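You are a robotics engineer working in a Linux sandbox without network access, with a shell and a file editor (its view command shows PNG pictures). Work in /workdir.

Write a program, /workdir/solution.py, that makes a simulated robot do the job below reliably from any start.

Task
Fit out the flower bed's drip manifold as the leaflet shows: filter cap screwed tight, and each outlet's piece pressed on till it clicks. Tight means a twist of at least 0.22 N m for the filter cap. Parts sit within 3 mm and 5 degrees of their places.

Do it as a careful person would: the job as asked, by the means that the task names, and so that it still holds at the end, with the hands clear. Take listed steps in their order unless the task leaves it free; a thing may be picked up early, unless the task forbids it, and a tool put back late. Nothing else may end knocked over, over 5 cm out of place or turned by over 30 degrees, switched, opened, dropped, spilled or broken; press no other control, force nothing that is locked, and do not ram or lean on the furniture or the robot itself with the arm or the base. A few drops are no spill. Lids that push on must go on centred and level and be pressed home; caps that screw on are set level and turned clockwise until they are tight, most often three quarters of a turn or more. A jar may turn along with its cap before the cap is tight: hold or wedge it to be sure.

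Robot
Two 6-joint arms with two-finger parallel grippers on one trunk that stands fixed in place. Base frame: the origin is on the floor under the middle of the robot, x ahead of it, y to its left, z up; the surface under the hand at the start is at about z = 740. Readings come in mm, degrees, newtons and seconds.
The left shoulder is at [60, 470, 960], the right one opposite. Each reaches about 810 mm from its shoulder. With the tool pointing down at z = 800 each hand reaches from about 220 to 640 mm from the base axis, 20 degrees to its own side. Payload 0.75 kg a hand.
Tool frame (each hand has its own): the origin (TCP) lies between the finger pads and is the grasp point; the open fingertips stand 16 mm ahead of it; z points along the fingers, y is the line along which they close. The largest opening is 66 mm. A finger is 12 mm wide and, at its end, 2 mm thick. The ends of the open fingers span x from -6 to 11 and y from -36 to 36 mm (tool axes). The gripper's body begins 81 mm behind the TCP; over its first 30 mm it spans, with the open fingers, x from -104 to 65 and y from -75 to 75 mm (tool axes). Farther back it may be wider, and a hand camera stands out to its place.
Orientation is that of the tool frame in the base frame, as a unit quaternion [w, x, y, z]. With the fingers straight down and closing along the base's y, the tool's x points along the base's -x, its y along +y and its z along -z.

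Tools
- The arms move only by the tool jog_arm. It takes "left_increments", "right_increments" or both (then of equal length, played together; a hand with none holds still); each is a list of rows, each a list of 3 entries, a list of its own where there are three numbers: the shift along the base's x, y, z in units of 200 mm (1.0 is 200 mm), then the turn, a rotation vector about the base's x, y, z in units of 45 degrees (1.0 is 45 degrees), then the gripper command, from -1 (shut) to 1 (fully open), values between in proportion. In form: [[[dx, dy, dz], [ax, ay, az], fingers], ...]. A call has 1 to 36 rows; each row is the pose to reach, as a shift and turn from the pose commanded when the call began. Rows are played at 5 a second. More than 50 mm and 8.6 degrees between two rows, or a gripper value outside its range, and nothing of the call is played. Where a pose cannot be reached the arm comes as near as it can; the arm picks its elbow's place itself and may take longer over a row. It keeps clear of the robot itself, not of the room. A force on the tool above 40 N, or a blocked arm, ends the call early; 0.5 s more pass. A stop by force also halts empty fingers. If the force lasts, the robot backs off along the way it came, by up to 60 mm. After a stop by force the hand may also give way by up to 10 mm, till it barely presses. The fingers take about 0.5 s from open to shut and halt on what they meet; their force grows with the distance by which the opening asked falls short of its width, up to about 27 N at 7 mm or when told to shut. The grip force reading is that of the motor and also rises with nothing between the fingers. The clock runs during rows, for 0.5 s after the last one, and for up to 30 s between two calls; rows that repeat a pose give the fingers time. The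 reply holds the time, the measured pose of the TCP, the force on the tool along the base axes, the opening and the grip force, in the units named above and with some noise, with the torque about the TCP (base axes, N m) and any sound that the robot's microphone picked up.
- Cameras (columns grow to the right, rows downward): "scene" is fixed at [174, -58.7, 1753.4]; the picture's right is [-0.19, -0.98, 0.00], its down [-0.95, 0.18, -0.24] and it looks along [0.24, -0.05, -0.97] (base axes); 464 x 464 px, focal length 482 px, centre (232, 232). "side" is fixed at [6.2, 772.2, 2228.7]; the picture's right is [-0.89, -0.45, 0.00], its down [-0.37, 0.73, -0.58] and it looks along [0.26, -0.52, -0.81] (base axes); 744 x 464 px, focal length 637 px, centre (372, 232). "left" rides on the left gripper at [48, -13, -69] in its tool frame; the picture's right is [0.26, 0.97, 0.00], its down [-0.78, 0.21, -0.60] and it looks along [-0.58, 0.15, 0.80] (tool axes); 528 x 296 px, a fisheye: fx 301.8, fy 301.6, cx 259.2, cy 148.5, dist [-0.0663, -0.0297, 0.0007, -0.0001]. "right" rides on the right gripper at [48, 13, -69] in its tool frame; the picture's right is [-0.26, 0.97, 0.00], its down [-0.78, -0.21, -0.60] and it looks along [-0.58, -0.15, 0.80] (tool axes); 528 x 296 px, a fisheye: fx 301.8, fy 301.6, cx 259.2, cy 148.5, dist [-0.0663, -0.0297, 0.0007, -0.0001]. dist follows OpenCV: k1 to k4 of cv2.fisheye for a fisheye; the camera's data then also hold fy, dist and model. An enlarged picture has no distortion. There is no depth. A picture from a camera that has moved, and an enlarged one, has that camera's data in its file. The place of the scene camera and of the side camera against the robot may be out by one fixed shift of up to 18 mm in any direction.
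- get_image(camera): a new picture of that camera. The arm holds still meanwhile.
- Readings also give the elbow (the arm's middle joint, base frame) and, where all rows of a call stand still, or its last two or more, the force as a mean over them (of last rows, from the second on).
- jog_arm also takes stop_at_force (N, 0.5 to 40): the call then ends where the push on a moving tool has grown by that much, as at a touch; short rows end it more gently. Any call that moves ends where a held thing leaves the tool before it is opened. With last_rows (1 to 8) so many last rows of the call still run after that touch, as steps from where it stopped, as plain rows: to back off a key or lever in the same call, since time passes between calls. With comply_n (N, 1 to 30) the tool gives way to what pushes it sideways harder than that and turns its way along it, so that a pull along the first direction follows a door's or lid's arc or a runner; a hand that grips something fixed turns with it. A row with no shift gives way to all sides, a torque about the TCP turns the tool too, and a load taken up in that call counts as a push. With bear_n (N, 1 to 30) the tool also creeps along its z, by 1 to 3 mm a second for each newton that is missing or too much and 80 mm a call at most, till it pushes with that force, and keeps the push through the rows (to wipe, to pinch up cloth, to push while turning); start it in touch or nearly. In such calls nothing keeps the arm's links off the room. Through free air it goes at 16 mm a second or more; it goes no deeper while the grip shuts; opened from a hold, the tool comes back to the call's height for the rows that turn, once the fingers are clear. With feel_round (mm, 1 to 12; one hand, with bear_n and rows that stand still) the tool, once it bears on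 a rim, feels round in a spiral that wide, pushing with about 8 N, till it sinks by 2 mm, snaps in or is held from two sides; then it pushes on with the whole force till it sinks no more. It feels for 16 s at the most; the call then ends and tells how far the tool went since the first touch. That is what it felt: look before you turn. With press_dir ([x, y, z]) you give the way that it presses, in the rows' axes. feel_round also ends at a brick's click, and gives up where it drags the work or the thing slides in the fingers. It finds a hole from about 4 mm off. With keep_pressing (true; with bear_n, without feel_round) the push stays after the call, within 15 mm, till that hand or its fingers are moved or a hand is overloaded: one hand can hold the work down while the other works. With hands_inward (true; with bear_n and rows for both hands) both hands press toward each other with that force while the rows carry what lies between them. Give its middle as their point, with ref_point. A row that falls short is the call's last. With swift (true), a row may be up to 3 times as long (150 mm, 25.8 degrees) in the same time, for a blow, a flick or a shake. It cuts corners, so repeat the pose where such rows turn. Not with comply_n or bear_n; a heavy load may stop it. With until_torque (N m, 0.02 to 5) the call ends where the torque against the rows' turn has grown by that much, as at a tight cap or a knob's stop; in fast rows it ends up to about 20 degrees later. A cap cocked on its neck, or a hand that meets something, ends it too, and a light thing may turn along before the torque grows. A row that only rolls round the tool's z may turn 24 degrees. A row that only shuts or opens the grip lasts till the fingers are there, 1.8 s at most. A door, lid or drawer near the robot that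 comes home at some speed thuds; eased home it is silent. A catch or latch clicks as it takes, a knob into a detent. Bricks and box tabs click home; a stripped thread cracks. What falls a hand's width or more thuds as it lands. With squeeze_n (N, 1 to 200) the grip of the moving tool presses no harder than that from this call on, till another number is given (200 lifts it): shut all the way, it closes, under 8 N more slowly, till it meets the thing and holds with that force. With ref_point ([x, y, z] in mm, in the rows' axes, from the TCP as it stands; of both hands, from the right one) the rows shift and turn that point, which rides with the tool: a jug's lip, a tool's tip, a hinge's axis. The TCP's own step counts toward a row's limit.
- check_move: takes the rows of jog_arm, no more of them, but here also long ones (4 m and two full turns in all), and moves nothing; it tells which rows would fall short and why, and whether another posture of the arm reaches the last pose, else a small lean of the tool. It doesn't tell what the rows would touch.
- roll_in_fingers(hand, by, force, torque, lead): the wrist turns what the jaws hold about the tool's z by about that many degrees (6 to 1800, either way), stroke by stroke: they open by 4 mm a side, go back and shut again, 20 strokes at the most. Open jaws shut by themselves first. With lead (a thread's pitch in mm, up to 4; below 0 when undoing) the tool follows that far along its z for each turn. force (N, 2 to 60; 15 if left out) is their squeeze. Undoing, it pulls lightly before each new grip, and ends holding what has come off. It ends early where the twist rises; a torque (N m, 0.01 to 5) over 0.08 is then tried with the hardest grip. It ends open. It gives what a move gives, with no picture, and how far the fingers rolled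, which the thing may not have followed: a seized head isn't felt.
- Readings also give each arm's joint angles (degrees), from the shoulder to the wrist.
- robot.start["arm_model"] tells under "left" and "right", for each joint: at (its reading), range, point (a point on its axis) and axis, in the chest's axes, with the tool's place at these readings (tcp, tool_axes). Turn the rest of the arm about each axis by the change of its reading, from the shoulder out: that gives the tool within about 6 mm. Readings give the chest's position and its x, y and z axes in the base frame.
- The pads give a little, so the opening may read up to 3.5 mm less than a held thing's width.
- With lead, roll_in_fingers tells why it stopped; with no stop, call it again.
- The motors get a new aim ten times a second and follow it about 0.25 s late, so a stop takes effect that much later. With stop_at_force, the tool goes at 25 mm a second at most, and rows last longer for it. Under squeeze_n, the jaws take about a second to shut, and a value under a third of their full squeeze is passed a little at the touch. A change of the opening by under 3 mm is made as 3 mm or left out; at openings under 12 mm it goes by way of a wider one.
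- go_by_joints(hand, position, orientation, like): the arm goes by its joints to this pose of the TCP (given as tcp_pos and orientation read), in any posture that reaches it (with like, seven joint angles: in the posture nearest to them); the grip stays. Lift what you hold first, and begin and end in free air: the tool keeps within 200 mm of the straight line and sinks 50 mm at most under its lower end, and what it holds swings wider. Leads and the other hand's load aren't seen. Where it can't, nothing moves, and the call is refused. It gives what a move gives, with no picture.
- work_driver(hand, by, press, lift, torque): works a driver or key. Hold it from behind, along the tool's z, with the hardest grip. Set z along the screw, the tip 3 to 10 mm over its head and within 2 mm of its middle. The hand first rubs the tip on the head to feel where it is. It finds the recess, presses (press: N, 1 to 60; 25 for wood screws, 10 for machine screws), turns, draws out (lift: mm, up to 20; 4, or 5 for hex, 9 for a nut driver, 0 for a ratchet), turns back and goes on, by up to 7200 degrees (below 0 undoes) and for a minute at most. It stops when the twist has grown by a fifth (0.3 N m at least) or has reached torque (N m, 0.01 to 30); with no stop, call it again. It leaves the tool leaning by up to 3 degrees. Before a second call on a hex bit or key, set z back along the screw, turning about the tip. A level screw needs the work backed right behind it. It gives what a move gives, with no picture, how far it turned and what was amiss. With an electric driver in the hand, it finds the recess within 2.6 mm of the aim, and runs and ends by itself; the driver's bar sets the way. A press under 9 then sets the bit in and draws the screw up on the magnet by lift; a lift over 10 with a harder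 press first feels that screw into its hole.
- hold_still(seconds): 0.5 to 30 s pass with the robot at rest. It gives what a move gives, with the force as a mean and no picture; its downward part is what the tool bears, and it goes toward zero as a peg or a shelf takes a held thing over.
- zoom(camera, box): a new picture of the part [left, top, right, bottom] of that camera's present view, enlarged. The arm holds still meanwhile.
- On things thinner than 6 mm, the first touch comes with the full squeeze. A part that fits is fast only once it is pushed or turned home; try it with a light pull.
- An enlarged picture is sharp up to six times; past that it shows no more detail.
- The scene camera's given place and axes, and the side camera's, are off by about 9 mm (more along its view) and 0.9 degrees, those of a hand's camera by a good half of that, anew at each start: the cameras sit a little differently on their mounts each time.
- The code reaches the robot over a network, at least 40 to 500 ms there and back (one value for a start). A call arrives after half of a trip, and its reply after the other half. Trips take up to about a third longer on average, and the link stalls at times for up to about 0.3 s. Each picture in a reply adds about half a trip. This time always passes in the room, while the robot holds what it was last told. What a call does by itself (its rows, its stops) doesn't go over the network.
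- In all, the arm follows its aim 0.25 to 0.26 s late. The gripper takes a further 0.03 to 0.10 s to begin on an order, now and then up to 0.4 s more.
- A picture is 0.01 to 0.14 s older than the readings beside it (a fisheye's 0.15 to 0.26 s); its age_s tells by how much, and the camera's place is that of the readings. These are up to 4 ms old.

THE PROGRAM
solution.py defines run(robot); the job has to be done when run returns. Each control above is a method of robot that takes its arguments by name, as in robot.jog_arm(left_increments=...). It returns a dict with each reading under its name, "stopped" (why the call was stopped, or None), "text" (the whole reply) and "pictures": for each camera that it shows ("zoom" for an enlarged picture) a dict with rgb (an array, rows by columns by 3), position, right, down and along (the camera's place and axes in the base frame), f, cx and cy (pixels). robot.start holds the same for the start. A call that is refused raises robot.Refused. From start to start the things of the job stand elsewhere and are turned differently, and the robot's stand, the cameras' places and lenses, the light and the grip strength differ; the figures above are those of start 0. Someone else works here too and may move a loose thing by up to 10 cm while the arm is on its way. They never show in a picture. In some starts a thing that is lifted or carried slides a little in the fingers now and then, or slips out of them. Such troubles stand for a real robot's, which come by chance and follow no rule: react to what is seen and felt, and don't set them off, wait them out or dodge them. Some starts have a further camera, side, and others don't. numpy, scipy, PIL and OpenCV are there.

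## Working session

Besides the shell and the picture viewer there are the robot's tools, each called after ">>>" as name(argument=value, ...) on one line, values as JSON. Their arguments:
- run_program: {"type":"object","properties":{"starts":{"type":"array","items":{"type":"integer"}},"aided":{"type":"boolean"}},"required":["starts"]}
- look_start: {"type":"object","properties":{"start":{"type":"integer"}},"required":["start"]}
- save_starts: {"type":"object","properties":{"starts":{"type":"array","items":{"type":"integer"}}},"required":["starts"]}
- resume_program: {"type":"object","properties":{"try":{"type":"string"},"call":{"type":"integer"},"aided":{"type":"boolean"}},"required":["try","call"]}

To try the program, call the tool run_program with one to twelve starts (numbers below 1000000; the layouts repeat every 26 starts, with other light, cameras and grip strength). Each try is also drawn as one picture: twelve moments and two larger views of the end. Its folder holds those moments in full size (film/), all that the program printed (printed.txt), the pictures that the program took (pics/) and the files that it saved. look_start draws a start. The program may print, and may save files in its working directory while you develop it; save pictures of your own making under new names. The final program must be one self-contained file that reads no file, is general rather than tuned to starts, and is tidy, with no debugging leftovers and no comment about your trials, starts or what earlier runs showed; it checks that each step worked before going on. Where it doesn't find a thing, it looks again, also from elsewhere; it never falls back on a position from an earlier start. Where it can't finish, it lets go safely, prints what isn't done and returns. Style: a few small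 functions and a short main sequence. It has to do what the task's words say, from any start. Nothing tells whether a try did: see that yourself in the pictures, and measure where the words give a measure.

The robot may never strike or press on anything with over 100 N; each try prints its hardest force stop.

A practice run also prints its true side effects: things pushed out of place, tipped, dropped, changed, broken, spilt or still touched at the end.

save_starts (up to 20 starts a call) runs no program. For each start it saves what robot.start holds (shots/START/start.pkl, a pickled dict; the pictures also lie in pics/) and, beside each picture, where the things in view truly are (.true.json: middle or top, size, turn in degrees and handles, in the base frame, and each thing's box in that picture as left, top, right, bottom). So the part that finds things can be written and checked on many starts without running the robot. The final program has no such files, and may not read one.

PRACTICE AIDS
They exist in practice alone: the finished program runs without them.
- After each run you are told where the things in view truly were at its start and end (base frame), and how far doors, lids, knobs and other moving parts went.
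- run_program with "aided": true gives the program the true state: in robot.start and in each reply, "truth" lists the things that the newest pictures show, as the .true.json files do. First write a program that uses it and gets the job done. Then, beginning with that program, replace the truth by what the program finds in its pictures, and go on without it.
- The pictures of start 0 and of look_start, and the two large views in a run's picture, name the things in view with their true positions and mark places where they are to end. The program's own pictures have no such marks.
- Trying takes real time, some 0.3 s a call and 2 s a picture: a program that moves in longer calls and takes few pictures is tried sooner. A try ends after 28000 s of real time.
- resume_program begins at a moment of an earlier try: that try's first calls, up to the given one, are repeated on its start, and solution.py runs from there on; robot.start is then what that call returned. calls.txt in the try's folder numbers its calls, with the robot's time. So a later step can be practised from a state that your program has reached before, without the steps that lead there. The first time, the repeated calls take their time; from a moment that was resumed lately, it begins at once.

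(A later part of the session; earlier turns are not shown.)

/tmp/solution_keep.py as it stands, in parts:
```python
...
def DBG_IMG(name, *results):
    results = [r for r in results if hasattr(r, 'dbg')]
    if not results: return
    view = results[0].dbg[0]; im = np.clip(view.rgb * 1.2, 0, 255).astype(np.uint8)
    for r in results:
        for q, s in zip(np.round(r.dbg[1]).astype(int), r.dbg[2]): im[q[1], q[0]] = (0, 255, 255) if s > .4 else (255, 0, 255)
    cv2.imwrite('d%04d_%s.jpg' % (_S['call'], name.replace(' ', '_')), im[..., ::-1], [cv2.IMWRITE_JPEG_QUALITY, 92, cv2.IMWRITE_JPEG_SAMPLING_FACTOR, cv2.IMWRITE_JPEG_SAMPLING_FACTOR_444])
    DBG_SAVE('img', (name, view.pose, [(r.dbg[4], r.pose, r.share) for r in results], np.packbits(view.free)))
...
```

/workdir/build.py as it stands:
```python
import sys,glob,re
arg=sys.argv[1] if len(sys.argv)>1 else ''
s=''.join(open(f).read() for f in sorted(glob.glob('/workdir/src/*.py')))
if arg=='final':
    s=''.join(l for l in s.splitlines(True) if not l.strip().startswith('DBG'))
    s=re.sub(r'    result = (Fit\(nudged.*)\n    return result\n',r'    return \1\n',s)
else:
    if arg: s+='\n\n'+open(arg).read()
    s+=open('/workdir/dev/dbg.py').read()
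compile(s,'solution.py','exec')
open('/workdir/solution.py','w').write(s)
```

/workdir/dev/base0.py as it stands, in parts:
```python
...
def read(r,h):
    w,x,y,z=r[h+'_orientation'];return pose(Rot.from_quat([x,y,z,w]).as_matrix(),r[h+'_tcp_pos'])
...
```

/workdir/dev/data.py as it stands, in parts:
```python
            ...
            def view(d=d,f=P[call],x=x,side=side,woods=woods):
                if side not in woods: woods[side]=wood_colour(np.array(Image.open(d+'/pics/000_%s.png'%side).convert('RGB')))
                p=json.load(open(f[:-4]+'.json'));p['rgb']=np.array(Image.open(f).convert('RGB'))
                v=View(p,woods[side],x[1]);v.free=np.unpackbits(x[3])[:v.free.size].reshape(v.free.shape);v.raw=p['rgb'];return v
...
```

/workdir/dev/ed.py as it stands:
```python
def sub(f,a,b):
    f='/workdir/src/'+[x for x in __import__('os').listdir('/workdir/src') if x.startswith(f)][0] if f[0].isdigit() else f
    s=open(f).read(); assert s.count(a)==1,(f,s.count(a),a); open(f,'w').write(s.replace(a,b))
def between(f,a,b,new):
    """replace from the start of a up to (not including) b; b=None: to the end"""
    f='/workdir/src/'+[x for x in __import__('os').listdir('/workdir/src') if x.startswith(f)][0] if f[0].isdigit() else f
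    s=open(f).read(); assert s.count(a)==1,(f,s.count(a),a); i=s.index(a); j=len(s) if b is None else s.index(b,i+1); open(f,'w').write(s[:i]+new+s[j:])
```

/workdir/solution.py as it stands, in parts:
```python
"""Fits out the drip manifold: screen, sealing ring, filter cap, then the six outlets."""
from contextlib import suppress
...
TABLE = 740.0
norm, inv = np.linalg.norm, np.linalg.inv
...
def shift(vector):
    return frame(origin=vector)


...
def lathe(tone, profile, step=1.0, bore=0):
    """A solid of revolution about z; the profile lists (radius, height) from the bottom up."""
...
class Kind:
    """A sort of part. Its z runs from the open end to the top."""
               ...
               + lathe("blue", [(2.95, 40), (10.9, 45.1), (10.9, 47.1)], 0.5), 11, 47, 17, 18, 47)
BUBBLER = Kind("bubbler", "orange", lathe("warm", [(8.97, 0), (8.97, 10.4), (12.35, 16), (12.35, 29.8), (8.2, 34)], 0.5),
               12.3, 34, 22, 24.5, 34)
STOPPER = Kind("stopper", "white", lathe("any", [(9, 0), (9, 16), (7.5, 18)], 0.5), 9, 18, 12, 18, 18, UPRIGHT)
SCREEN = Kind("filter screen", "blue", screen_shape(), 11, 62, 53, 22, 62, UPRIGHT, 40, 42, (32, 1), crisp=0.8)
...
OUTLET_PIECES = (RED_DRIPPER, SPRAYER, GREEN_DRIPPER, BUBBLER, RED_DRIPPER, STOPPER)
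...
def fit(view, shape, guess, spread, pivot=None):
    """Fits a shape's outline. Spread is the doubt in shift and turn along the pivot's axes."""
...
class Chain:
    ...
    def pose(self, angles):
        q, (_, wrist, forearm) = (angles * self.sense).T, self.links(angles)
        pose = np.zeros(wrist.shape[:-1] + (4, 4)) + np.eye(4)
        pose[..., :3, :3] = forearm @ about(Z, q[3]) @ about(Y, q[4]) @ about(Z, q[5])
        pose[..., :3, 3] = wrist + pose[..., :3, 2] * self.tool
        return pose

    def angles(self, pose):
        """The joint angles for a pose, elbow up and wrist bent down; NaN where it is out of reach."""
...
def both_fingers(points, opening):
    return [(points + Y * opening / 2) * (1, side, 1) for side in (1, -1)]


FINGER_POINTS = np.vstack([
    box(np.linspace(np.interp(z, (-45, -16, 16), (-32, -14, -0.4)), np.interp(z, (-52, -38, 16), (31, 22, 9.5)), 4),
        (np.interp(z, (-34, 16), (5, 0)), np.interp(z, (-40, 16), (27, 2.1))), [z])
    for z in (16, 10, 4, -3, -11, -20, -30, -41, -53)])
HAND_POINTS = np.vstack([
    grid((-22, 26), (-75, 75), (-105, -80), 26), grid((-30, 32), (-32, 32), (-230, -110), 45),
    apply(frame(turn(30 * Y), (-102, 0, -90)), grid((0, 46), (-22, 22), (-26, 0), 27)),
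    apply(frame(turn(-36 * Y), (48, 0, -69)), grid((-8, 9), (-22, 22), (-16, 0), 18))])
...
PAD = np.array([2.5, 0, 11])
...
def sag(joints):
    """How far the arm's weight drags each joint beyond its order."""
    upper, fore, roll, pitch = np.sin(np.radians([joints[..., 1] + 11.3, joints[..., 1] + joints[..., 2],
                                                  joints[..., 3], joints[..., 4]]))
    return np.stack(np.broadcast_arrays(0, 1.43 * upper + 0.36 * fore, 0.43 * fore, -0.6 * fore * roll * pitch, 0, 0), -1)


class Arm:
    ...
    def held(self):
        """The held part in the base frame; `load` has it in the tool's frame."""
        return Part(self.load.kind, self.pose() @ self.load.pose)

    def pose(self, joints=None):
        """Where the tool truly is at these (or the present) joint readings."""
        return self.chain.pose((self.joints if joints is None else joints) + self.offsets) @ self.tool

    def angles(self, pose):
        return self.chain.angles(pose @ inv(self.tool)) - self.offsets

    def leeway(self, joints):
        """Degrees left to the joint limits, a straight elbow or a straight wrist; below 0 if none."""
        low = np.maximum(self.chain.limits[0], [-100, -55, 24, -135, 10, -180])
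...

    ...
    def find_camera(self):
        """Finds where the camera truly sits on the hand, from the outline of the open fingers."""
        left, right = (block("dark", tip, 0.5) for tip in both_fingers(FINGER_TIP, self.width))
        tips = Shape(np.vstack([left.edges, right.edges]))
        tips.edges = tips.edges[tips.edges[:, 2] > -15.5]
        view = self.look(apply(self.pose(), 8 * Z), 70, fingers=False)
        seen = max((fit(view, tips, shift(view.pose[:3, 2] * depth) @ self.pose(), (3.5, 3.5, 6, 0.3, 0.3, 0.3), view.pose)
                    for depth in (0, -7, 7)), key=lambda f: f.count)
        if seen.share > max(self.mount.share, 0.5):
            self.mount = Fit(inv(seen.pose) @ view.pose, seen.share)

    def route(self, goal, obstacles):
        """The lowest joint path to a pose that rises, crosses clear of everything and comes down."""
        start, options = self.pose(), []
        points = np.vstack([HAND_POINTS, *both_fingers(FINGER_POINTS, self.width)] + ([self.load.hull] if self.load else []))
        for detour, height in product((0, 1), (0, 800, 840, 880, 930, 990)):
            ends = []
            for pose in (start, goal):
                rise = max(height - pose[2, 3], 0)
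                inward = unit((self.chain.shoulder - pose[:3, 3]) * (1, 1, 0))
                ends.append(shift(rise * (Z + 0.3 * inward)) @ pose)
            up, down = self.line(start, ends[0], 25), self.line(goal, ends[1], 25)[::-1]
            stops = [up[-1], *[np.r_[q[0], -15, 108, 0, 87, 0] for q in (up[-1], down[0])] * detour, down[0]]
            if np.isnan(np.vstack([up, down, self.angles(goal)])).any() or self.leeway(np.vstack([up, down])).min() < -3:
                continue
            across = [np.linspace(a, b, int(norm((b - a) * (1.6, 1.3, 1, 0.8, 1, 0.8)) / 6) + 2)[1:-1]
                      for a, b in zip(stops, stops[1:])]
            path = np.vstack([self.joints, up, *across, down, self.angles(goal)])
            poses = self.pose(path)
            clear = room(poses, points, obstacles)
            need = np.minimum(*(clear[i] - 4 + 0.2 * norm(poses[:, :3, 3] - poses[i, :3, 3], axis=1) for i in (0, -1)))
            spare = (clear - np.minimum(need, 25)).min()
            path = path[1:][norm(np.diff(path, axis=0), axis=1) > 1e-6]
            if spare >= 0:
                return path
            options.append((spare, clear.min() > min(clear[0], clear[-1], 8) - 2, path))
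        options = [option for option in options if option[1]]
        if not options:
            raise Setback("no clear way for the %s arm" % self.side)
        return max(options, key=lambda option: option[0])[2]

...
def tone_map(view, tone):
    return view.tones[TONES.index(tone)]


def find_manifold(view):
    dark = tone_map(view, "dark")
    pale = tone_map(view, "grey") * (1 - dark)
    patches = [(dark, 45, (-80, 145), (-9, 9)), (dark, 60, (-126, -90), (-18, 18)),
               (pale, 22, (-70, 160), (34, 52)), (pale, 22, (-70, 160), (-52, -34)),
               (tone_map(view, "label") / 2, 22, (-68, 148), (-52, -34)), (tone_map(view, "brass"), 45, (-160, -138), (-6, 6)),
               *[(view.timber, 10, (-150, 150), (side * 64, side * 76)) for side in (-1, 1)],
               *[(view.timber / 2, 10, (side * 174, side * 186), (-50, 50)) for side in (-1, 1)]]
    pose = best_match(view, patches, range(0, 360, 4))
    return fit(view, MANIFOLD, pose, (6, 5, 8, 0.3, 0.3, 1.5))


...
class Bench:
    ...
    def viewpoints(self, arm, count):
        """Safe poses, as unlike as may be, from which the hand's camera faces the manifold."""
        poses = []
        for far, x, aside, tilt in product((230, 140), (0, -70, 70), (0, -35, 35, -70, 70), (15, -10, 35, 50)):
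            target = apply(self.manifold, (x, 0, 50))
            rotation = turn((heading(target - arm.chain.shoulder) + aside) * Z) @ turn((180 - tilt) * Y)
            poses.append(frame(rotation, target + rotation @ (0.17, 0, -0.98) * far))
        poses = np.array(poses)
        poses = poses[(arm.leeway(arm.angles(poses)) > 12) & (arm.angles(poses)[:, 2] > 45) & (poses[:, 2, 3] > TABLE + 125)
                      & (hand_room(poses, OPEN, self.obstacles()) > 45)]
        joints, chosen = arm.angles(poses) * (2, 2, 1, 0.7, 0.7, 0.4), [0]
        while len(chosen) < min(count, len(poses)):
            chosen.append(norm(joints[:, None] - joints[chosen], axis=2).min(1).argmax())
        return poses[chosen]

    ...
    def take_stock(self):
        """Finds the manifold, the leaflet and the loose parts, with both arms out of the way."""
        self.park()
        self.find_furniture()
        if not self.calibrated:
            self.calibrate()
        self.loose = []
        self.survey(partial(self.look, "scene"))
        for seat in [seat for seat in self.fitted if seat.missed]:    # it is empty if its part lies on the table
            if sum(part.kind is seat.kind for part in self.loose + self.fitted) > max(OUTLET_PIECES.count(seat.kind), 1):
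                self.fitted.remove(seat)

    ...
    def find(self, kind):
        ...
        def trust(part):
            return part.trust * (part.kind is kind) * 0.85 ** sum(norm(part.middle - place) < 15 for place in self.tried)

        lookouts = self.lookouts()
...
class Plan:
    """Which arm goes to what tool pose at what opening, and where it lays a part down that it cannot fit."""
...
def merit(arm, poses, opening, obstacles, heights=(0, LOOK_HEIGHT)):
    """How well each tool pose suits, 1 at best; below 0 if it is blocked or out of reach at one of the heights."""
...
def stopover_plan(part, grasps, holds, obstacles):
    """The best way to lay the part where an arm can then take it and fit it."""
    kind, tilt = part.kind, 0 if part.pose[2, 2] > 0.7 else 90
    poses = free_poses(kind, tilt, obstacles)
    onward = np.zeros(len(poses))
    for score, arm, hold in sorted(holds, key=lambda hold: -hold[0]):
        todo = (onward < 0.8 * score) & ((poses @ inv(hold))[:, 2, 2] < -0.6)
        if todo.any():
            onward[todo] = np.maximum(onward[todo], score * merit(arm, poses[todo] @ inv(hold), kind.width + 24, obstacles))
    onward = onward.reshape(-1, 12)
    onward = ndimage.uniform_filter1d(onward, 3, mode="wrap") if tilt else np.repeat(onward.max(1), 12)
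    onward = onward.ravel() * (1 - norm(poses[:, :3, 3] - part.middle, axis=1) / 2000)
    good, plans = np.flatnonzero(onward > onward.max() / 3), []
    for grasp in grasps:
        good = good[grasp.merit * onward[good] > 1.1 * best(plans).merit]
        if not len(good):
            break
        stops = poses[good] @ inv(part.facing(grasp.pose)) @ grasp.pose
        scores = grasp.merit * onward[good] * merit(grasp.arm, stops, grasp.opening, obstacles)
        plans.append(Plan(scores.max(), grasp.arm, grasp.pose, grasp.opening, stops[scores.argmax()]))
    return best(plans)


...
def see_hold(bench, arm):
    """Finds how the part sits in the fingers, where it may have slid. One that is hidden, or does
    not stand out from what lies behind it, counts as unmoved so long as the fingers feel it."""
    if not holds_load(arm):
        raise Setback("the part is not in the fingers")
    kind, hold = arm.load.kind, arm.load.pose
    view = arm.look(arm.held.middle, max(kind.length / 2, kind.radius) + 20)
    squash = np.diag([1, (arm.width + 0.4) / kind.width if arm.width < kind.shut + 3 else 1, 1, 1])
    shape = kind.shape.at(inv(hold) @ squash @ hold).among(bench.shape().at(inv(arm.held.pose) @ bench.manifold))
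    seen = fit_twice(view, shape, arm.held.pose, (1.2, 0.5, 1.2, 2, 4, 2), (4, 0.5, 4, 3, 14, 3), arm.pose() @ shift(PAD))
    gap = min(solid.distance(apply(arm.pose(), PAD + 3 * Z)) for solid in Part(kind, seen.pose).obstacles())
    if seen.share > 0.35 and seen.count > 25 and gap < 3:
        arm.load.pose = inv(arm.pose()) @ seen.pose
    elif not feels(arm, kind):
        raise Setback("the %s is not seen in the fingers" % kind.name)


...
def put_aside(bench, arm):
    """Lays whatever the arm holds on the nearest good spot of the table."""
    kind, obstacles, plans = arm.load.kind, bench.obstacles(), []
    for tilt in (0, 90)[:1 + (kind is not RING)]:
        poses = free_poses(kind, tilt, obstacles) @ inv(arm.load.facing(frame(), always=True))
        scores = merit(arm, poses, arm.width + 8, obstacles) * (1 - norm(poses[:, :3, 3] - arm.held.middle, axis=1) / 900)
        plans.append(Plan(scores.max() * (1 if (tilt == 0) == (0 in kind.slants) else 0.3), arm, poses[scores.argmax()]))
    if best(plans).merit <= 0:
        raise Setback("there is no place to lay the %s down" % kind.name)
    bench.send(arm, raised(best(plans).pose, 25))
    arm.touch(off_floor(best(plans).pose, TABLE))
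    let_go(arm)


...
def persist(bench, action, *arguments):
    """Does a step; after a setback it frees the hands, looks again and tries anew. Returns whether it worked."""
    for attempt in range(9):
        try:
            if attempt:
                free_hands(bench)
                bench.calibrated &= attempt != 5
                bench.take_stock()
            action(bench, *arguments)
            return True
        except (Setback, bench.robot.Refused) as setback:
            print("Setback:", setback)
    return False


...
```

```bash
cd /workdir && cat > /tmp/e.py <<'E'
exec(open('/workdir/dev/ed.py').read())
sub('10','''"""Fits out the drip manifold: screen, sealing ring, filter cap, then the six outlets."""''',
'''"""Fits out the drip manifold in the leaflet's order: screen, sealing ring, filter cap, outlets 1 to 6.

Things are found by fitting their outlines to pictures, and the arms calibrate themselves on the manifold.
Each part is fetched, set on its seat and then checked: by sight, by the cap's twist or by the piece's click.
"""''')
sub('30','''BUBBLER = Kind("bubbler", "orange", lathe("warm", [(8.97, 0), (8.97, 10.4), (12.35, 16), (12.35, 29.8), (8.2, 34)], 0.5),
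''','''BUBBLER = Kind("bubbler", "orange",
               lathe("warm", [(8.97, 0), (8.97, 10.4), (12.35, 16), (12.35, 29.8), (8.2, 34)], 0.5),
''')
sub('60','''    return np.stack(np.broadcast_arrays(0, 1.43 * upper + 0.36 * fore, 0.43 * fore, -0.6 * fore * roll * pitch, 0, 0), -1)
''','''    drags = 0, 1.43 * upper + 0.36 * fore, 0.43 * fore, -0.6 * fore * roll * pitch, 0, 0
    return np.stack(np.broadcast_arrays(*drags), -1)
''')
sub('60','''        seen = max((fit(view, tips, shift(view.pose[:3, 2] * depth) @ self.pose(), (3.5, 3.5, 6, 0.3, 0.3, 0.3), view.pose)
                    for depth in (0, -7, 7)), key=lambda f: f.count)
''','''        guesses = [shift(view.pose[:3, 2] * depth) @ self.pose() for depth in (0, -7, 7)]
        seen = max((fit(view, tips, guess, (3.5, 3.5, 6, 0.3, 0.3, 0.3), view.pose) for guess in guesses),
                   key=lambda result: result.count)
''')
sub('60','''        start, options = self.pose(), []
        points = np.vstack([HAND_POINTS, *both_fingers(FINGER_POINTS, self.width)] + ([self.load.hull] if self.load else []))
''','''        start, options, carried = self.pose(), [], [self.load.hull] if self.load else []
        points = np.vstack([HAND_POINTS, *both_fingers(FINGER_POINTS, self.width), *carried])
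''')
sub('60','''            if np.isnan(np.vstack([up, down, self.angles(goal)])).any() or self.leeway(np.vstack([up, down])).min() < -3:
''','''            if np.isnan(self.angles(goal)).any() or self.leeway(np.vstack([up, down])).min() < -3:
''')
sub('70','''(-52, -34)), (tone_map(view, "brass")''','''(-52, -34)),
               (tone_map(view, "brass")''')
sub('70','''(arm.angles(poses)[:, 2] > 45) & (poses[:, 2, 3] > TABLE + 125)
                      & (hand_room''','''(arm.angles(poses)[:, 2] > 45)
                      & (poses[:, 2, 3] > TABLE + 125) & (hand_room''')
sub('70','''            if sum(part.kind is seat.kind for part in self.loose + self.fitted) > max(OUTLET_PIECES.count(seat.kind), 1):
''','''            supplied = max(OUTLET_PIECES.count(seat.kind), 1)
            if sum(part.kind is seat.kind for part in self.loose + self.fitted) > supplied:
''')
sub('70','''            return part.trust * (part.kind is kind) * 0.85 ** sum(norm(part.middle - place) < 15 for place in self.tried)
''','''            tries = sum(norm(part.middle - place) < 15 for place in self.tried)
            return part.trust * (part.kind is kind) * 0.85 ** tries
''')
sub('80','''            onward[todo] = np.maximum(onward[todo], score * merit(arm, poses[todo] @ inv(hold), kind.width + 24, obstacles))
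''','''            scores = score * merit(arm, poses[todo] @ inv(hold), kind.width + 24, obstacles)
            onward[todo] = np.maximum(onward[todo], scores)
''')
sub('85','''(4, 0.5, 4, 3, 14, 3), arm.pose() @ shift(PAD))
    DBG_IMG''','''(4, 0.5, 4, 3, 14, 3),
                     arm.pose() @ shift(PAD))
    DBG_IMG''')
sub('85','''        scores = merit(arm, poses, arm.width + 8, obstacles) * (1 - norm(poses[:, :3, 3] - arm.held.middle, axis=1) / 900)
        plans.append(Plan(scores.max() * (1 if (tilt == 0) == (0 in kind.slants) else 0.3), arm, poses[scores.argmax()]))
''','''        liking = 1 if (tilt == 0) == (0 in kind.slants) else 0.3
        nearness = 1 - norm(poses[:, :3, 3] - arm.held.middle, axis=1) / 900
        scores = liking * np.maximum(nearness, 0) * merit(arm, poses, arm.width + 8, obstacles)
        plans.append(Plan(scores.max(), arm, poses[scores.argmax()]))
''')
sub('90','''        except (Setback, bench.robot.Refused) as setback:
''','''        except (Setback, bench.robot.Refused, ValueError, IndexError) as setback:
''')
E
python3 /tmp/e.py && python3 build.py final && awk 'length>120' solution.py | wc -l && sed -n '/the job$/,$p' solution.py && cp solution.py dev/final_v1.py; python3 -c "
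import random
random.seed(7);L=list(range(26));random.shuffle(L);print([l+26*random.randrange(40,30000) for l in L],L)"
```

```text
0
# ---------------------------------------------------------------- the job
def free_hands(bench):
    """Backs the hands off, lays down what they may still hold, and parks them."""
    for arm in bench.arms:
        if not arm.parked and not holds_load(arm):
            arm.load = None
            arm.grip(arm.width + 9)
        with suppress(Setback):
            if arm.pose()[2, 3] < TABLE + 150:
                arm.touch(raised(arm.pose(), 40), 6)
        if arm.load:
            with suppress(Setback):
                bench.find_furniture()
            put_aside(bench, arm)
    bench.park()


def persist(bench, action, *arguments):
    """Does a step; after a setback it frees the hands, looks again and tries anew. Returns whether it worked."""
    for attempt in range(9):
        try:
            if attempt:
                free_hands(bench)
                bench.calibrated &= attempt != 5
                bench.take_stock()
            action(bench, *arguments)
            return True
        except (Setback, bench.robot.Refused, ValueError, IndexError) as setback:
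            print("Setback:", setback)
    return False


def fit_part(bench, seat):
    if seat not in bench.fitted:
        arm, seat.missed = fetch(bench, seat), 1
        bench.listen()
        try:
            set_on(bench, arm, seat)
        finally:    # after a setback too, for the part may have slipped onto its seat
            bench.fitted.append(seat)
    {SCREEN: bed_down, RING: bed_down, CAP: screw_tight}.get(seat.kind, press_home)(bench, seat)
    seat.fast = True


def run(robot):
    steps = [(SCREEN, FILTER_X), (RING, FILTER_X), (CAP, FILTER_X), *zip(OUTLET_PIECES, OUTLET_X)]
    bench, seats = Bench(robot), [Part(kind, shift((x, 0, kind.seat))) for kind, x in steps]
    if persist(bench, Bench.take_stock):
        persist(bench, move_hemmed_in, seats)
        if all(persist(bench, fit_part, seat) for seat in seats) and persist(bench, Bench.park):
            print("Done: the filter cap is tight and all six pieces have clicked home.")
            return
    persist(bench, free_hands)
    print("Not done:", ", ".join(seat.kind.name for seat in seats if not seat.fast) or "parking the hands")
[492709, 499907, 339010, 43272, 189391, 40740, 475294, 732439, 114503, 247772, 358137, 123939, 461697, 101390, 487422, 263854, 478369, 696343, 582065, 155029, 88818, 496523, 487702, 545362, 161100, 318302] [9, 5, 22, 8, 7, 24, 14, 19, 25, 18, 13, 23, 15, 16, 0, 6, 21, 11, 3, 17, 2, 1, 20, 12, 4, 10]
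```

>>> run_program(starts=[492709,499907,339010,43272,189391,40740,475294,732439,114503,247772,358137,123939])

```text
start 492709: the program ran to its end; ended at 999 s after 481 calls; force stops 0; side effects: none; picture: runs/031_start492709/film.png
truly, at the start (base frame, mm): drip manifold middle [501.0, -17.0, 781.0], turned -88.0 degrees; filter screen middle [368.0, 120.0, 771.0], turned 25.0 degrees; sealing ring middle [362.0, 66.0, 744.0], turned -1.0 degrees; filter cap middle [426.0, 266.0, 762.0], turned -166.0 degrees; dripper middle [329.0, -41.0, 751.0], turned 89.0 degrees; sprayer middle [509.0, -407.0, 750.0], turned -33.0 degrees; dripper middle [525.0, -244.0, 751.0], turned 157.0 degrees; bubbler middle [334.0, -97.0, 752.0], turned -86.0 degrees; dripper middle [411.0, -218.0, 751.0], turned 42.0 degrees; stopper middle [381.0, -377.0, 749.0], turned -129.0 degrees; manifold leaflet middle [741.0, 93.0, 873.0], turned -86.0 degrees
truly, at the end (base frame, mm): drip manifold middle [500.0, -16.0, 781.0], turned -87.0 degrees; filter screen middle [495.0, 92.0, 811.0], turned -68.0 degrees; sealing ring middle [495.0, 91.0, 804.0], turned -49.0 degrees; filter cap middle [495.0, 92.0, 830.0], turned 54.0 degrees; dripper middle [498.0, 34.0, 815.0], turned -162.0 degrees; sprayer middle [499.0, -2.0, 824.0], turned -179.0 degrees; dripper middle [501.0, -38.0, 815.0], turned 178.0 degrees; bubbler middle [503.0, -74.0, 817.0], turned -88.0 degrees; dripper middle [504.0, -110.0, 815.0], turned -79.0 degrees; stopper middle [506.0, -146.0, 809.0], turned 120.0 degrees
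The filter cap stopped at a twist of 0.70 N m.
Done: the filter cap is tight and all six pieces have clicked home.

start 499907: the program ran to its end; ended at 1288 s after 488 calls; force stops 0; side effects: none; picture: runs/031_start499907/film.png
truly, at the start (base frame, mm): drip manifold middle [491.0, 93.0, 781.0], turned -90.0 degrees; filter screen middle [576.0, 389.0, 771.0], turned 135.0 degrees; sealing ring middle [375.0, 295.0, 744.0], turned 129.0 degrees; filter cap middle [510.0, 419.0, 762.0], turned -100.0 degrees; dripper middle [581.0, 131.0, 751.0], turned 134.0 degrees; sprayer middle [622.0, -64.0, 750.0], turned 39.0 degrees; dripper middle [476.0, -216.0, 751.0], turned -104.0 degrees; bubbler middle [392.0, -118.0, 752.0], turned -8.0 degrees; dripper middle [401.0, 56.0, 751.0], turned 18.0 degrees; stopper middle [545.0, -119.0, 749.0], turned 128.0 degrees
truly, at the end (base frame, mm): drip manifold middle [490.0, 92.0, 781.0], turned -90.0 degrees; filter screen middle [491.0, 200.0, 811.0], turned -142.0 degrees; sealing ring middle [490.0, 200.0, 804.0], turned -137.0 degrees; filter cap middle [490.0, 200.0, 830.0], turned -38.0 degrees; dripper middle [490.0, 142.0, 815.0], turned -136.0 degrees; sprayer middle [490.0, 106.0, 824.0], turned -170.0 degrees; dripper middle [490.0, 70.0, 815.0], turned -159.0 degrees; bubbler middle [490.0, 34.0, 817.0], turned -89.0 degrees; dripper middle [490.0, -2.0, 815.0], turned -87.0 degrees; stopper middle [490.0, -38.0, 809.0], turned 120.0 degrees
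The filter cap stopped at a twist of 0.63 N m.
Done: the filter cap is tight and all six pieces have clicked home.

start 339010: the program ran to its end; ended at 1149 s after 551 calls; force stops 1, the hardest at 40 N; side effects: none; picture: runs/031_start339010/film.png
truly, at the start (base frame, mm): drip manifold middle [451.0, 9.0, 781.0], turned 0.0 degrees; filter screen middle [428.0, 164.0, 771.0], turned -124.0 degrees; sealing ring middle [459.0, 235.0, 744.0], turned 52.0 degrees; filter cap middle [574.0, 247.0, 762.0], turned -112.0 degrees; dripper middle [538.0, -262.0, 751.0], turned 147.0 degrees; sprayer middle [354.0, -124.0, 750.0], turned 3.0 degrees; dripper middle [609.0, -350.0, 751.0], turned -104.0 degrees; bubbler middle [308.0, -265.0, 752.0], turned -30.0 degrees; dripper middle [707.0, -371.0, 751.0], turned -101.0 degrees; stopper middle [466.0, -521.0, 749.0], turned -25.0 degrees
truly, at the end (base frame, mm): drip manifold middle [450.0, 9.0, 781.0], turned 0.0 degrees; filter screen middle [342.0, 9.0, 811.0], turned 5.0 degrees; sealing ring middle [341.0, 9.0, 804.0], turned 92.0 degrees; filter cap middle [342.0, 10.0, 830.0], turned -25.0 degrees; dripper middle [544.0, 8.0, 815.0], turned -105.0 degrees; sprayer middle [436.0, 9.0, 824.0], turned -92.0 degrees; dripper middle [472.0, 9.0, 815.0], turned -95.0 degrees; bubbler middle [508.0, 9.0, 817.0], turned -102.0 degrees; dripper middle [400.0, 9.0, 815.0], turned -63.0 degrees; stopper middle [580.0, 8.0, 809.0], turned 133.0 degrees
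The filter cap stopped at a twist of 0.77 N m.
Done: the filter cap is tight and all six pieces have clicked home.

start 43272: the program ran to its end; ended at 1167 s after 535 calls; force stops 0; side effects: none; picture: runs/031_start43272/film.png
truly, at the start (base frame, mm): drip manifold middle [363.0, -140.0, 781.0], turned 137.0 degrees; filter screen middle [506.0, 97.0, 771.0], turned -24.0 degrees; sealing ring middle [420.0, 206.0, 744.0], turned 173.0 degrees; filter cap middle [637.0, 233.0, 762.0], turned 167.0 degrees; dripper middle [625.0, -356.0, 751.0], turned 116.0 degrees; sprayer middle [575.0, -99.0, 750.0], turned 100.0 degrees; dripper middle [552.0, -494.0, 751.0], turned 64.0 degrees; bubbler middle [381.0, -423.0, 752.0], turned 173.0 degrees; dripper middle [623.0, -274.0, 751.0], turned -35.0 degrees; stopper middle [630.0, -127.0, 749.0], turned 127.0 degrees
truly, at the end (base frame, mm): drip manifold middle [364.0, -140.0, 781.0], turned 137.0 degrees; filter screen middle [443.0, -214.0, 811.0], turned 29.0 degrees; sealing ring middle [443.0, -212.0, 804.0], turned 46.0 degrees; filter cap middle [443.0, -213.0, 830.0], turned 106.0 degrees; dripper middle [400.0, -174.0, 815.0], turned 169.0 degrees; sprayer middle [374.0, -149.0, 824.0], turned 148.0 degrees; dripper middle [348.0, -125.0, 815.0], turned 168.0 degrees; bubbler middle [321.0, -100.0, 817.0], turned 150.0 degrees; dripper middle [295.0, -76.0, 815.0], turned 162.0 degrees; stopper middle [268.0, -51.0, 809.0], turned 71.0 degrees
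The filter cap stopped at a twist of 0.51 N m.
Done: the filter cap is tight and all six pieces have clicked home.

start 189391: the program ran to its end; ended at 1188 s after 560 calls; force stops 0; side effects: none; picture: runs/031_start189391/film.png
truly, at the start (base frame, mm): drip manifold middle [415.0, -125.0, 781.0], turned 101.0 degrees; filter screen middle [393.0, 80.0, 771.0], turned -120.0 degrees; sealing ring middle [622.0, 244.0, 744.0], turned 81.0 degrees; filter cap middle [453.0, 121.0, 762.0], turned 90.0 degrees; dripper middle [244.0, -253.0, 751.0], turned -138.0 degrees; sprayer middle [355.0, -356.0, 750.0], turned -83.0 degrees; dripper middle [648.0, -158.0, 751.0], turned 44.0 degrees; bubbler middle [555.0, -366.0, 752.0], turned 69.0 degrees; dripper middle [608.0, -368.0, 751.0], turned -105.0 degrees; stopper middle [557.0, -87.0, 749.0], turned -111.0 degrees
truly, at the end (base frame, mm): drip manifold middle [415.0, -124.0, 781.0], turned 101.0 degrees; filter screen middle [436.0, -230.0, 811.0], turned 113.0 degrees; sealing ring middle [435.0, -231.0, 804.0], turned 67.0 degrees; filter cap middle [435.0, -230.0, 830.0], turned -130.0 degrees; dripper middle [425.0, -173.0, 815.0], turned 144.0 degrees; sprayer middle [418.0, -138.0, 824.0], turned 137.0 degrees; dripper middle [411.0, -103.0, 815.0], turned 155.0 degrees; bubbler middle [404.0, -67.0, 817.0], turned 147.0 degrees; dripper middle [398.0, -32.0, 815.0], turned -19.0 degrees; stopper middle [391.0, 3.0, 809.0], turned -114.0 degrees
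The filter cap stopped at a twist of 0.81 N m.
Setback: the red dripper is not where it was
Done: the filter cap is tight and all six pieces have clicked home.

start 40740: the program ran to its end; ended at 1146 s after 522 calls; force stops 0; side effects: none; picture: runs/031_start40740/film.png
truly, at the start (base frame, mm): drip manifold middle [428.0, 5.0, 781.0], turned -1.0 degrees; filter screen middle [535.0, 261.0, 771.0], turned -135.0 degrees; sealing ring middle [613.0, 178.0, 744.0], turned -64.0 degrees; filter cap middle [488.0, 144.0, 762.0], turned 92.0 degrees; dripper middle [651.0, -224.0, 751.0], turned -130.0 degrees; sprayer middle [351.0, -305.0, 750.0], turned -111.0 degrees; dripper middle [502.0, -253.0, 751.0], turned -164.0 degrees; bubbler middle [580.0, -124.0, 752.0], turned -150.0 degrees; dripper middle [237.0, -348.0, 751.0], turned 165.0 degrees; stopper middle [532.0, -369.0, 749.0], turned -149.0 degrees
truly, at the end (base frame, mm): drip manifold middle [427.0, 5.0, 781.0], turned -1.0 degrees; filter screen middle [319.0, 8.0, 811.0], turned -164.0 degrees; sealing ring middle [318.0, 8.0, 804.0], turned -147.0 degrees; filter cap middle [319.0, 8.0, 830.0], turned 53.0 degrees; dripper middle [377.0, 6.0, 815.0], turned -67.0 degrees; sprayer middle [413.0, 5.0, 824.0], turned -86.0 degrees; dripper middle [449.0, 5.0, 815.0], turned -173.0 degrees; bubbler middle [485.0, 4.0, 817.0], turned -91.0 degrees; dripper middle [521.0, 3.0, 815.0], turned -81.0 degrees; stopper middle [556.0, 2.0, 809.0], turned -165.0 degrees
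The filter cap stopped at a twist of 0.84 N m.
Setback: the green dripper is not where it was
Done: the filter cap is tight and all six pieces have clicked home.

start 475294: the program ran to its end; ended at 1155 s after 517 calls; force stops 0; side effects: none; picture: runs/031_start475294/film.png
truly, at the start (base frame, mm): drip manifold middle [435.0, -28.0, 781.0], turned -5.0 degrees; filter screen middle [349.0, 148.0, 771.0], turned -123.0 degrees; sealing ring middle [570.0, 309.0, 744.0], turned -55.0 degrees; filter cap middle [485.0, 155.0, 762.0], turned -37.0 degrees; dripper middle [509.0, -452.0, 751.0], turned 80.0 degrees; sprayer middle [381.0, -209.0, 750.0], turned -7.0 degrees; dripper middle [513.0, -139.0, 751.0], turned -38.0 degrees; bubbler middle [517.0, -384.0, 752.0], turned 112.0 degrees; dripper middle [467.0, -335.0, 751.0], turned 71.0 degrees; stopper middle [518.0, -267.0, 749.0], turned -78.0 degrees; manifold leaflet middle [730.0, -107.0, 873.0], turned -90.0 degrees
truly, at the end (base frame, mm): drip manifold middle [434.0, -29.0, 781.0], turned -5.0 degrees; filter screen middle [326.0, -21.0, 811.0], turned 16.0 degrees; sealing ring middle [326.0, -20.0, 804.0], turned 168.0 degrees; filter cap middle [327.0, -20.0, 830.0], turned -19.0 degrees; dripper middle [528.0, -37.0, 815.0], turned -106.0 degrees; sprayer middle [420.0, -28.0, 824.0], turned -86.0 degrees; dripper middle [456.0, -31.0, 815.0], turned -81.0 degrees; bubbler middle [492.0, -34.0, 817.0], turned -83.0 degrees; dripper middle [384.0, -25.0, 815.0], turned -78.0 degrees; stopper middle [564.0, -40.0, 809.0], turned 52.0 degrees
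The filter cap stopped at a twist of 0.46 N m.
Done: the filter cap is tight and all six pieces have clicked home.

start 732439: the program ran to its end; ended at 1394 s after 566 calls; force stops 0; side effects: none; picture: runs/031_start732439/film.png
truly, at the start (base frame, mm): drip manifold middle [487.0, -14.0, 781.0], turned -1.0 degrees; filter screen middle [305.0, 107.0, 771.0], turned 111.0 degrees; sealing ring middle [628.0, 394.0, 744.0], turned -64.0 degrees; filter cap middle [594.0, 288.0, 762.0], turned 104.0 degrees; dripper middle [563.0, -162.0, 751.0], turned 28.0 degrees; sprayer middle [434.0, -265.0, 750.0], turned 178.0 degrees; dripper middle [431.0, -341.0, 751.0], turned -97.0 degrees; bubbler middle [495.0, -144.0, 752.0], turned 66.0 degrees; dripper middle [527.0, -253.0, 751.0], turned -90.0 degrees; stopper middle [629.0, -120.0, 749.0], turned 69.0 degrees
truly, at the end (base frame, mm): drip manifold middle [486.0, -13.0, 781.0], turned -1.0 degrees; filter screen middle [379.0, -12.0, 811.0], turned 5.0 degrees; sealing ring middle [378.0, -12.0, 804.0], turned -68.0 degrees; filter cap middle [378.0, -11.0, 830.0], turned 0.0 degrees; dripper middle [436.0, -12.0, 815.0], turned -64.0 degrees; sprayer middle [472.0, -13.0, 824.0], turned -95.0 degrees; dripper middle [508.0, -13.0, 815.0], turned -85.0 degrees; bubbler middle [544.0, -14.0, 817.0], turned -91.0 degrees; dripper middle [580.0, -15.0, 815.0], turned -97.0 degrees; stopper middle [616.0, -15.0, 809.0], turned 75.0 degrees
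The filter cap stopped at a twist of 0.72 N m.
Done: the filter cap is tight and all six pieces have clicked home.

start 114503: the program ran to its end; ended at 1414 s after 577 calls; force stops 0; side effects: none; picture: runs/031_start114503/film.png
truly, at the start (base frame, mm): drip manifold middle [542.0, -54.0, 781.0], turned -89.0 degrees; filter screen middle [423.0, 38.0, 771.0], turned 73.0 degrees; sealing ring middle [494.0, 190.0, 744.0], turned 67.0 degrees; filter cap middle [641.0, -37.0, 762.0], turned -87.0 degrees; dripper middle [672.0, -233.0, 751.0], turned 144.0 degrees; sprayer middle [499.0, -323.0, 750.0], turned -173.0 degrees; dripper middle [408.0, -68.0, 751.0], turned 81.0 degrees; bubbler middle [342.0, -460.0, 752.0], turned 118.0 degrees; dripper middle [379.0, -346.0, 751.0], turned 23.0 degrees; stopper middle [559.0, -266.0, 749.0], turned -144.0 degrees
truly, at the end (base frame, mm): drip manifold middle [541.0, -54.0, 781.0], turned -89.0 degrees; filter screen middle [538.0, 54.0, 811.0], turned 139.0 degrees; sealing ring middle [538.0, 54.0, 804.0], turned 129.0 degrees; filter cap middle [539.0, 54.0, 830.0], turned -79.0 degrees; dripper middle [543.0, -148.0, 815.0], turned -105.0 degrees; sprayer middle [541.0, -40.0, 824.0], turned 168.0 degrees; dripper middle [542.0, -76.0, 815.0], turned -161.0 degrees; bubbler middle [542.0, -112.0, 817.0], turned -91.0 degrees; dripper middle [540.0, -4.0, 815.0], turned -162.0 degrees; stopper middle [544.0, -184.0, 809.0], turned 71.0 degrees
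The filter cap stopped at a twist of 0.58 N m.
Done: the filter cap is tight and all six pieces have clicked home.

start 247772: the program ran to its end; ended at 1354 s after 511 calls; force stops 0; side effects: none; picture: runs/031_start247772/film.png
truly, at the start (base frame, mm): drip manifold middle [495.0, 94.0, 781.0], turned -1.0 degrees; filter screen middle [386.0, -71.0, 771.0], turned 120.0 degrees; sealing ring middle [444.0, 216.0, 744.0], turned -138.0 degrees; filter cap middle [585.0, 208.0, 762.0], turned 179.0 degrees; dripper middle [389.0, -134.0, 751.0], turned -34.0 degrees; sprayer middle [545.0, -390.0, 750.0], turned -146.0 degrees; dripper middle [382.0, -316.0, 751.0], turned -140.0 degrees; bubbler middle [556.0, -141.0, 752.0], turned -57.0 degrees; dripper middle [535.0, -269.0, 751.0], turned -125.0 degrees; stopper middle [471.0, -274.0, 749.0], turned 21.0 degrees
truly, at the end (base frame, mm): drip manifold middle [494.0, 94.0, 781.0], turned -1.0 degrees; filter screen middle [386.0, 95.0, 811.0], turned -127.0 degrees; sealing ring middle [386.0, 96.0, 804.0], turned -141.0 degrees; filter cap middle [386.0, 96.0, 830.0], turned 62.0 degrees; dripper middle [588.0, 92.0, 815.0], turned 89.0 degrees; sprayer middle [480.0, 94.0, 824.0], turned -106.0 degrees; dripper middle [516.0, 93.0, 815.0], turned -100.0 degrees; bubbler middle [552.0, 92.0, 817.0], turned 67.0 degrees; dripper middle [444.0, 95.0, 815.0], turned -92.0 degrees; stopper middle [624.0, 91.0, 809.0], turned 52.0 degrees
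The filter cap stopped at a twist of 0.56 N m.
Done: the filter cap is tight and all six pieces have clicked home.

start 358137: the program ran to its end; ended at 1339 s after 539 calls; force stops 0; side effects: none; picture: runs/031_start358137/film.png
truly, at the start (base frame, mm): drip manifold middle [502.0, 212.0, 781.0], turned -86.0 degrees; filter screen middle [569.0, 580.0, 771.0], turned 157.0 degrees; sealing ring middle [380.0, 194.0, 744.0], turned -167.0 degrees; filter cap middle [390.0, 583.0, 762.0], turned 42.0 degrees; dripper middle [545.0, -104.0, 751.0], turned -17.0 degrees; sprayer middle [379.0, -229.0, 750.0], turned -167.0 degrees; dripper middle [617.0, 64.0, 751.0], turned -50.0 degrees; bubbler middle [416.0, -36.0, 752.0], turned -78.0 degrees; dripper middle [564.0, 10.0, 751.0], turned 1.0 degrees; stopper middle [569.0, -188.0, 749.0], turned 106.0 degrees
truly, at the end (base frame, mm): drip manifold middle [503.0, 212.0, 781.0], turned -86.0 degrees; filter screen middle [495.0, 319.0, 811.0], turned -76.0 degrees; sealing ring middle [495.0, 319.0, 804.0], turned 61.0 degrees; filter cap middle [495.0, 319.0, 830.0], turned -51.0 degrees; dripper middle [499.0, 261.0, 815.0], turned -135.0 degrees; sprayer middle [502.0, 226.0, 824.0], turned -154.0 degrees; dripper middle [504.0, 190.0, 815.0], turned -154.0 degrees; bubbler middle [507.0, 154.0, 817.0], turned -148.0 degrees; dripper middle [510.0, 118.0, 815.0], turned -141.0 degrees; stopper middle [512.0, 82.0, 809.0], turned 89.0 degrees
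The filter cap stopped at a twist of 0.73 N m.
Done: the filter cap is tight and all six pieces have clicked home.

start 123939: the program ran to its end; ended at 1148 s after 484 calls; force stops 0; side effects: none; picture: runs/031_start123939/film.png
truly, at the start (base frame, mm): drip manifold middle [516.0, 90.0, 781.0], turned -87.0 degrees; filter screen middle [296.0, 81.0, 771.0], turned 142.0 degrees; sealing ring middle [392.0, 180.0, 744.0], turned 11.0 degrees; filter cap middle [511.0, 382.0, 762.0], turned -69.0 degrees; dripper middle [446.0, -219.0, 751.0], turned -75.0 degrees; sprayer middle [502.0, -183.0, 750.0], turned 169.0 degrees; dripper middle [446.0, -152.0, 751.0], turned -92.0 degrees; bubbler middle [568.0, -175.0, 752.0], turned 20.0 degrees; dripper middle [360.0, -262.0, 751.0], turned 8.0 degrees; stopper middle [461.0, -294.0, 749.0], turned 5.0 degrees
truly, at the end (base frame, mm): drip manifold middle [515.0, 90.0, 781.0], turned -86.0 degrees; filter screen middle [509.0, 197.0, 811.0], turned -88.0 degrees; sealing ring middle [508.0, 198.0, 804.0], turned -70.0 degrees; filter cap middle [509.0, 198.0, 830.0], turned 94.0 degrees; dripper middle [521.0, -4.0, 815.0], turned -97.0 degrees; sprayer middle [515.0, 104.0, 824.0], turned -161.0 degrees; dripper middle [517.0, 68.0, 815.0], turned -160.0 degrees; bubbler middle [519.0, 32.0, 817.0], turned -98.0 degrees; dripper middle [512.0, 140.0, 815.0], turned -179.0 degrees; stopper middle [524.0, -40.0, 809.0], turned -101.0 degrees
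The filter cap stopped at a twist of 0.69 N m.
Done: the filter cap is tight and all six pieces have clicked home.
```

```bash
cd /workdir; ls runs/031_start492709 runs/031_start492709/film; python3 -c "
from PIL import Image;print(Image.open('runs/031_start492709/film.png').size)"; tail -3 runs/031_start339010/calls.txt; grep -c go_by_joints runs/031_start339010/calls.txt;  grep -B3 go_by_joints runs/031_start339010/calls.txt | tail -4
```

```text
runs/031_start492709:
calls.txt
film
film.png
pics
printed.txt
solution.py

runs/031_start492709/film:
00_0s.png
01_45s.png
02_81s.png
03_132s.png
04_180s.png
05_229s.png
06_319s.png
07_404s.png
08_563s.png
09_776s.png
10_866s.png
11_999s.png
(1280, 1000)
549 1138.8 s jog_arm
550 1146.6 s jog_arm
551 1149.0 s jog_arm
3
545 1131.7 s jog_arm
546 1133.6 s jog_arm
547 1135.1 s jog_arm
548 1135.9 s go_by_joints
```

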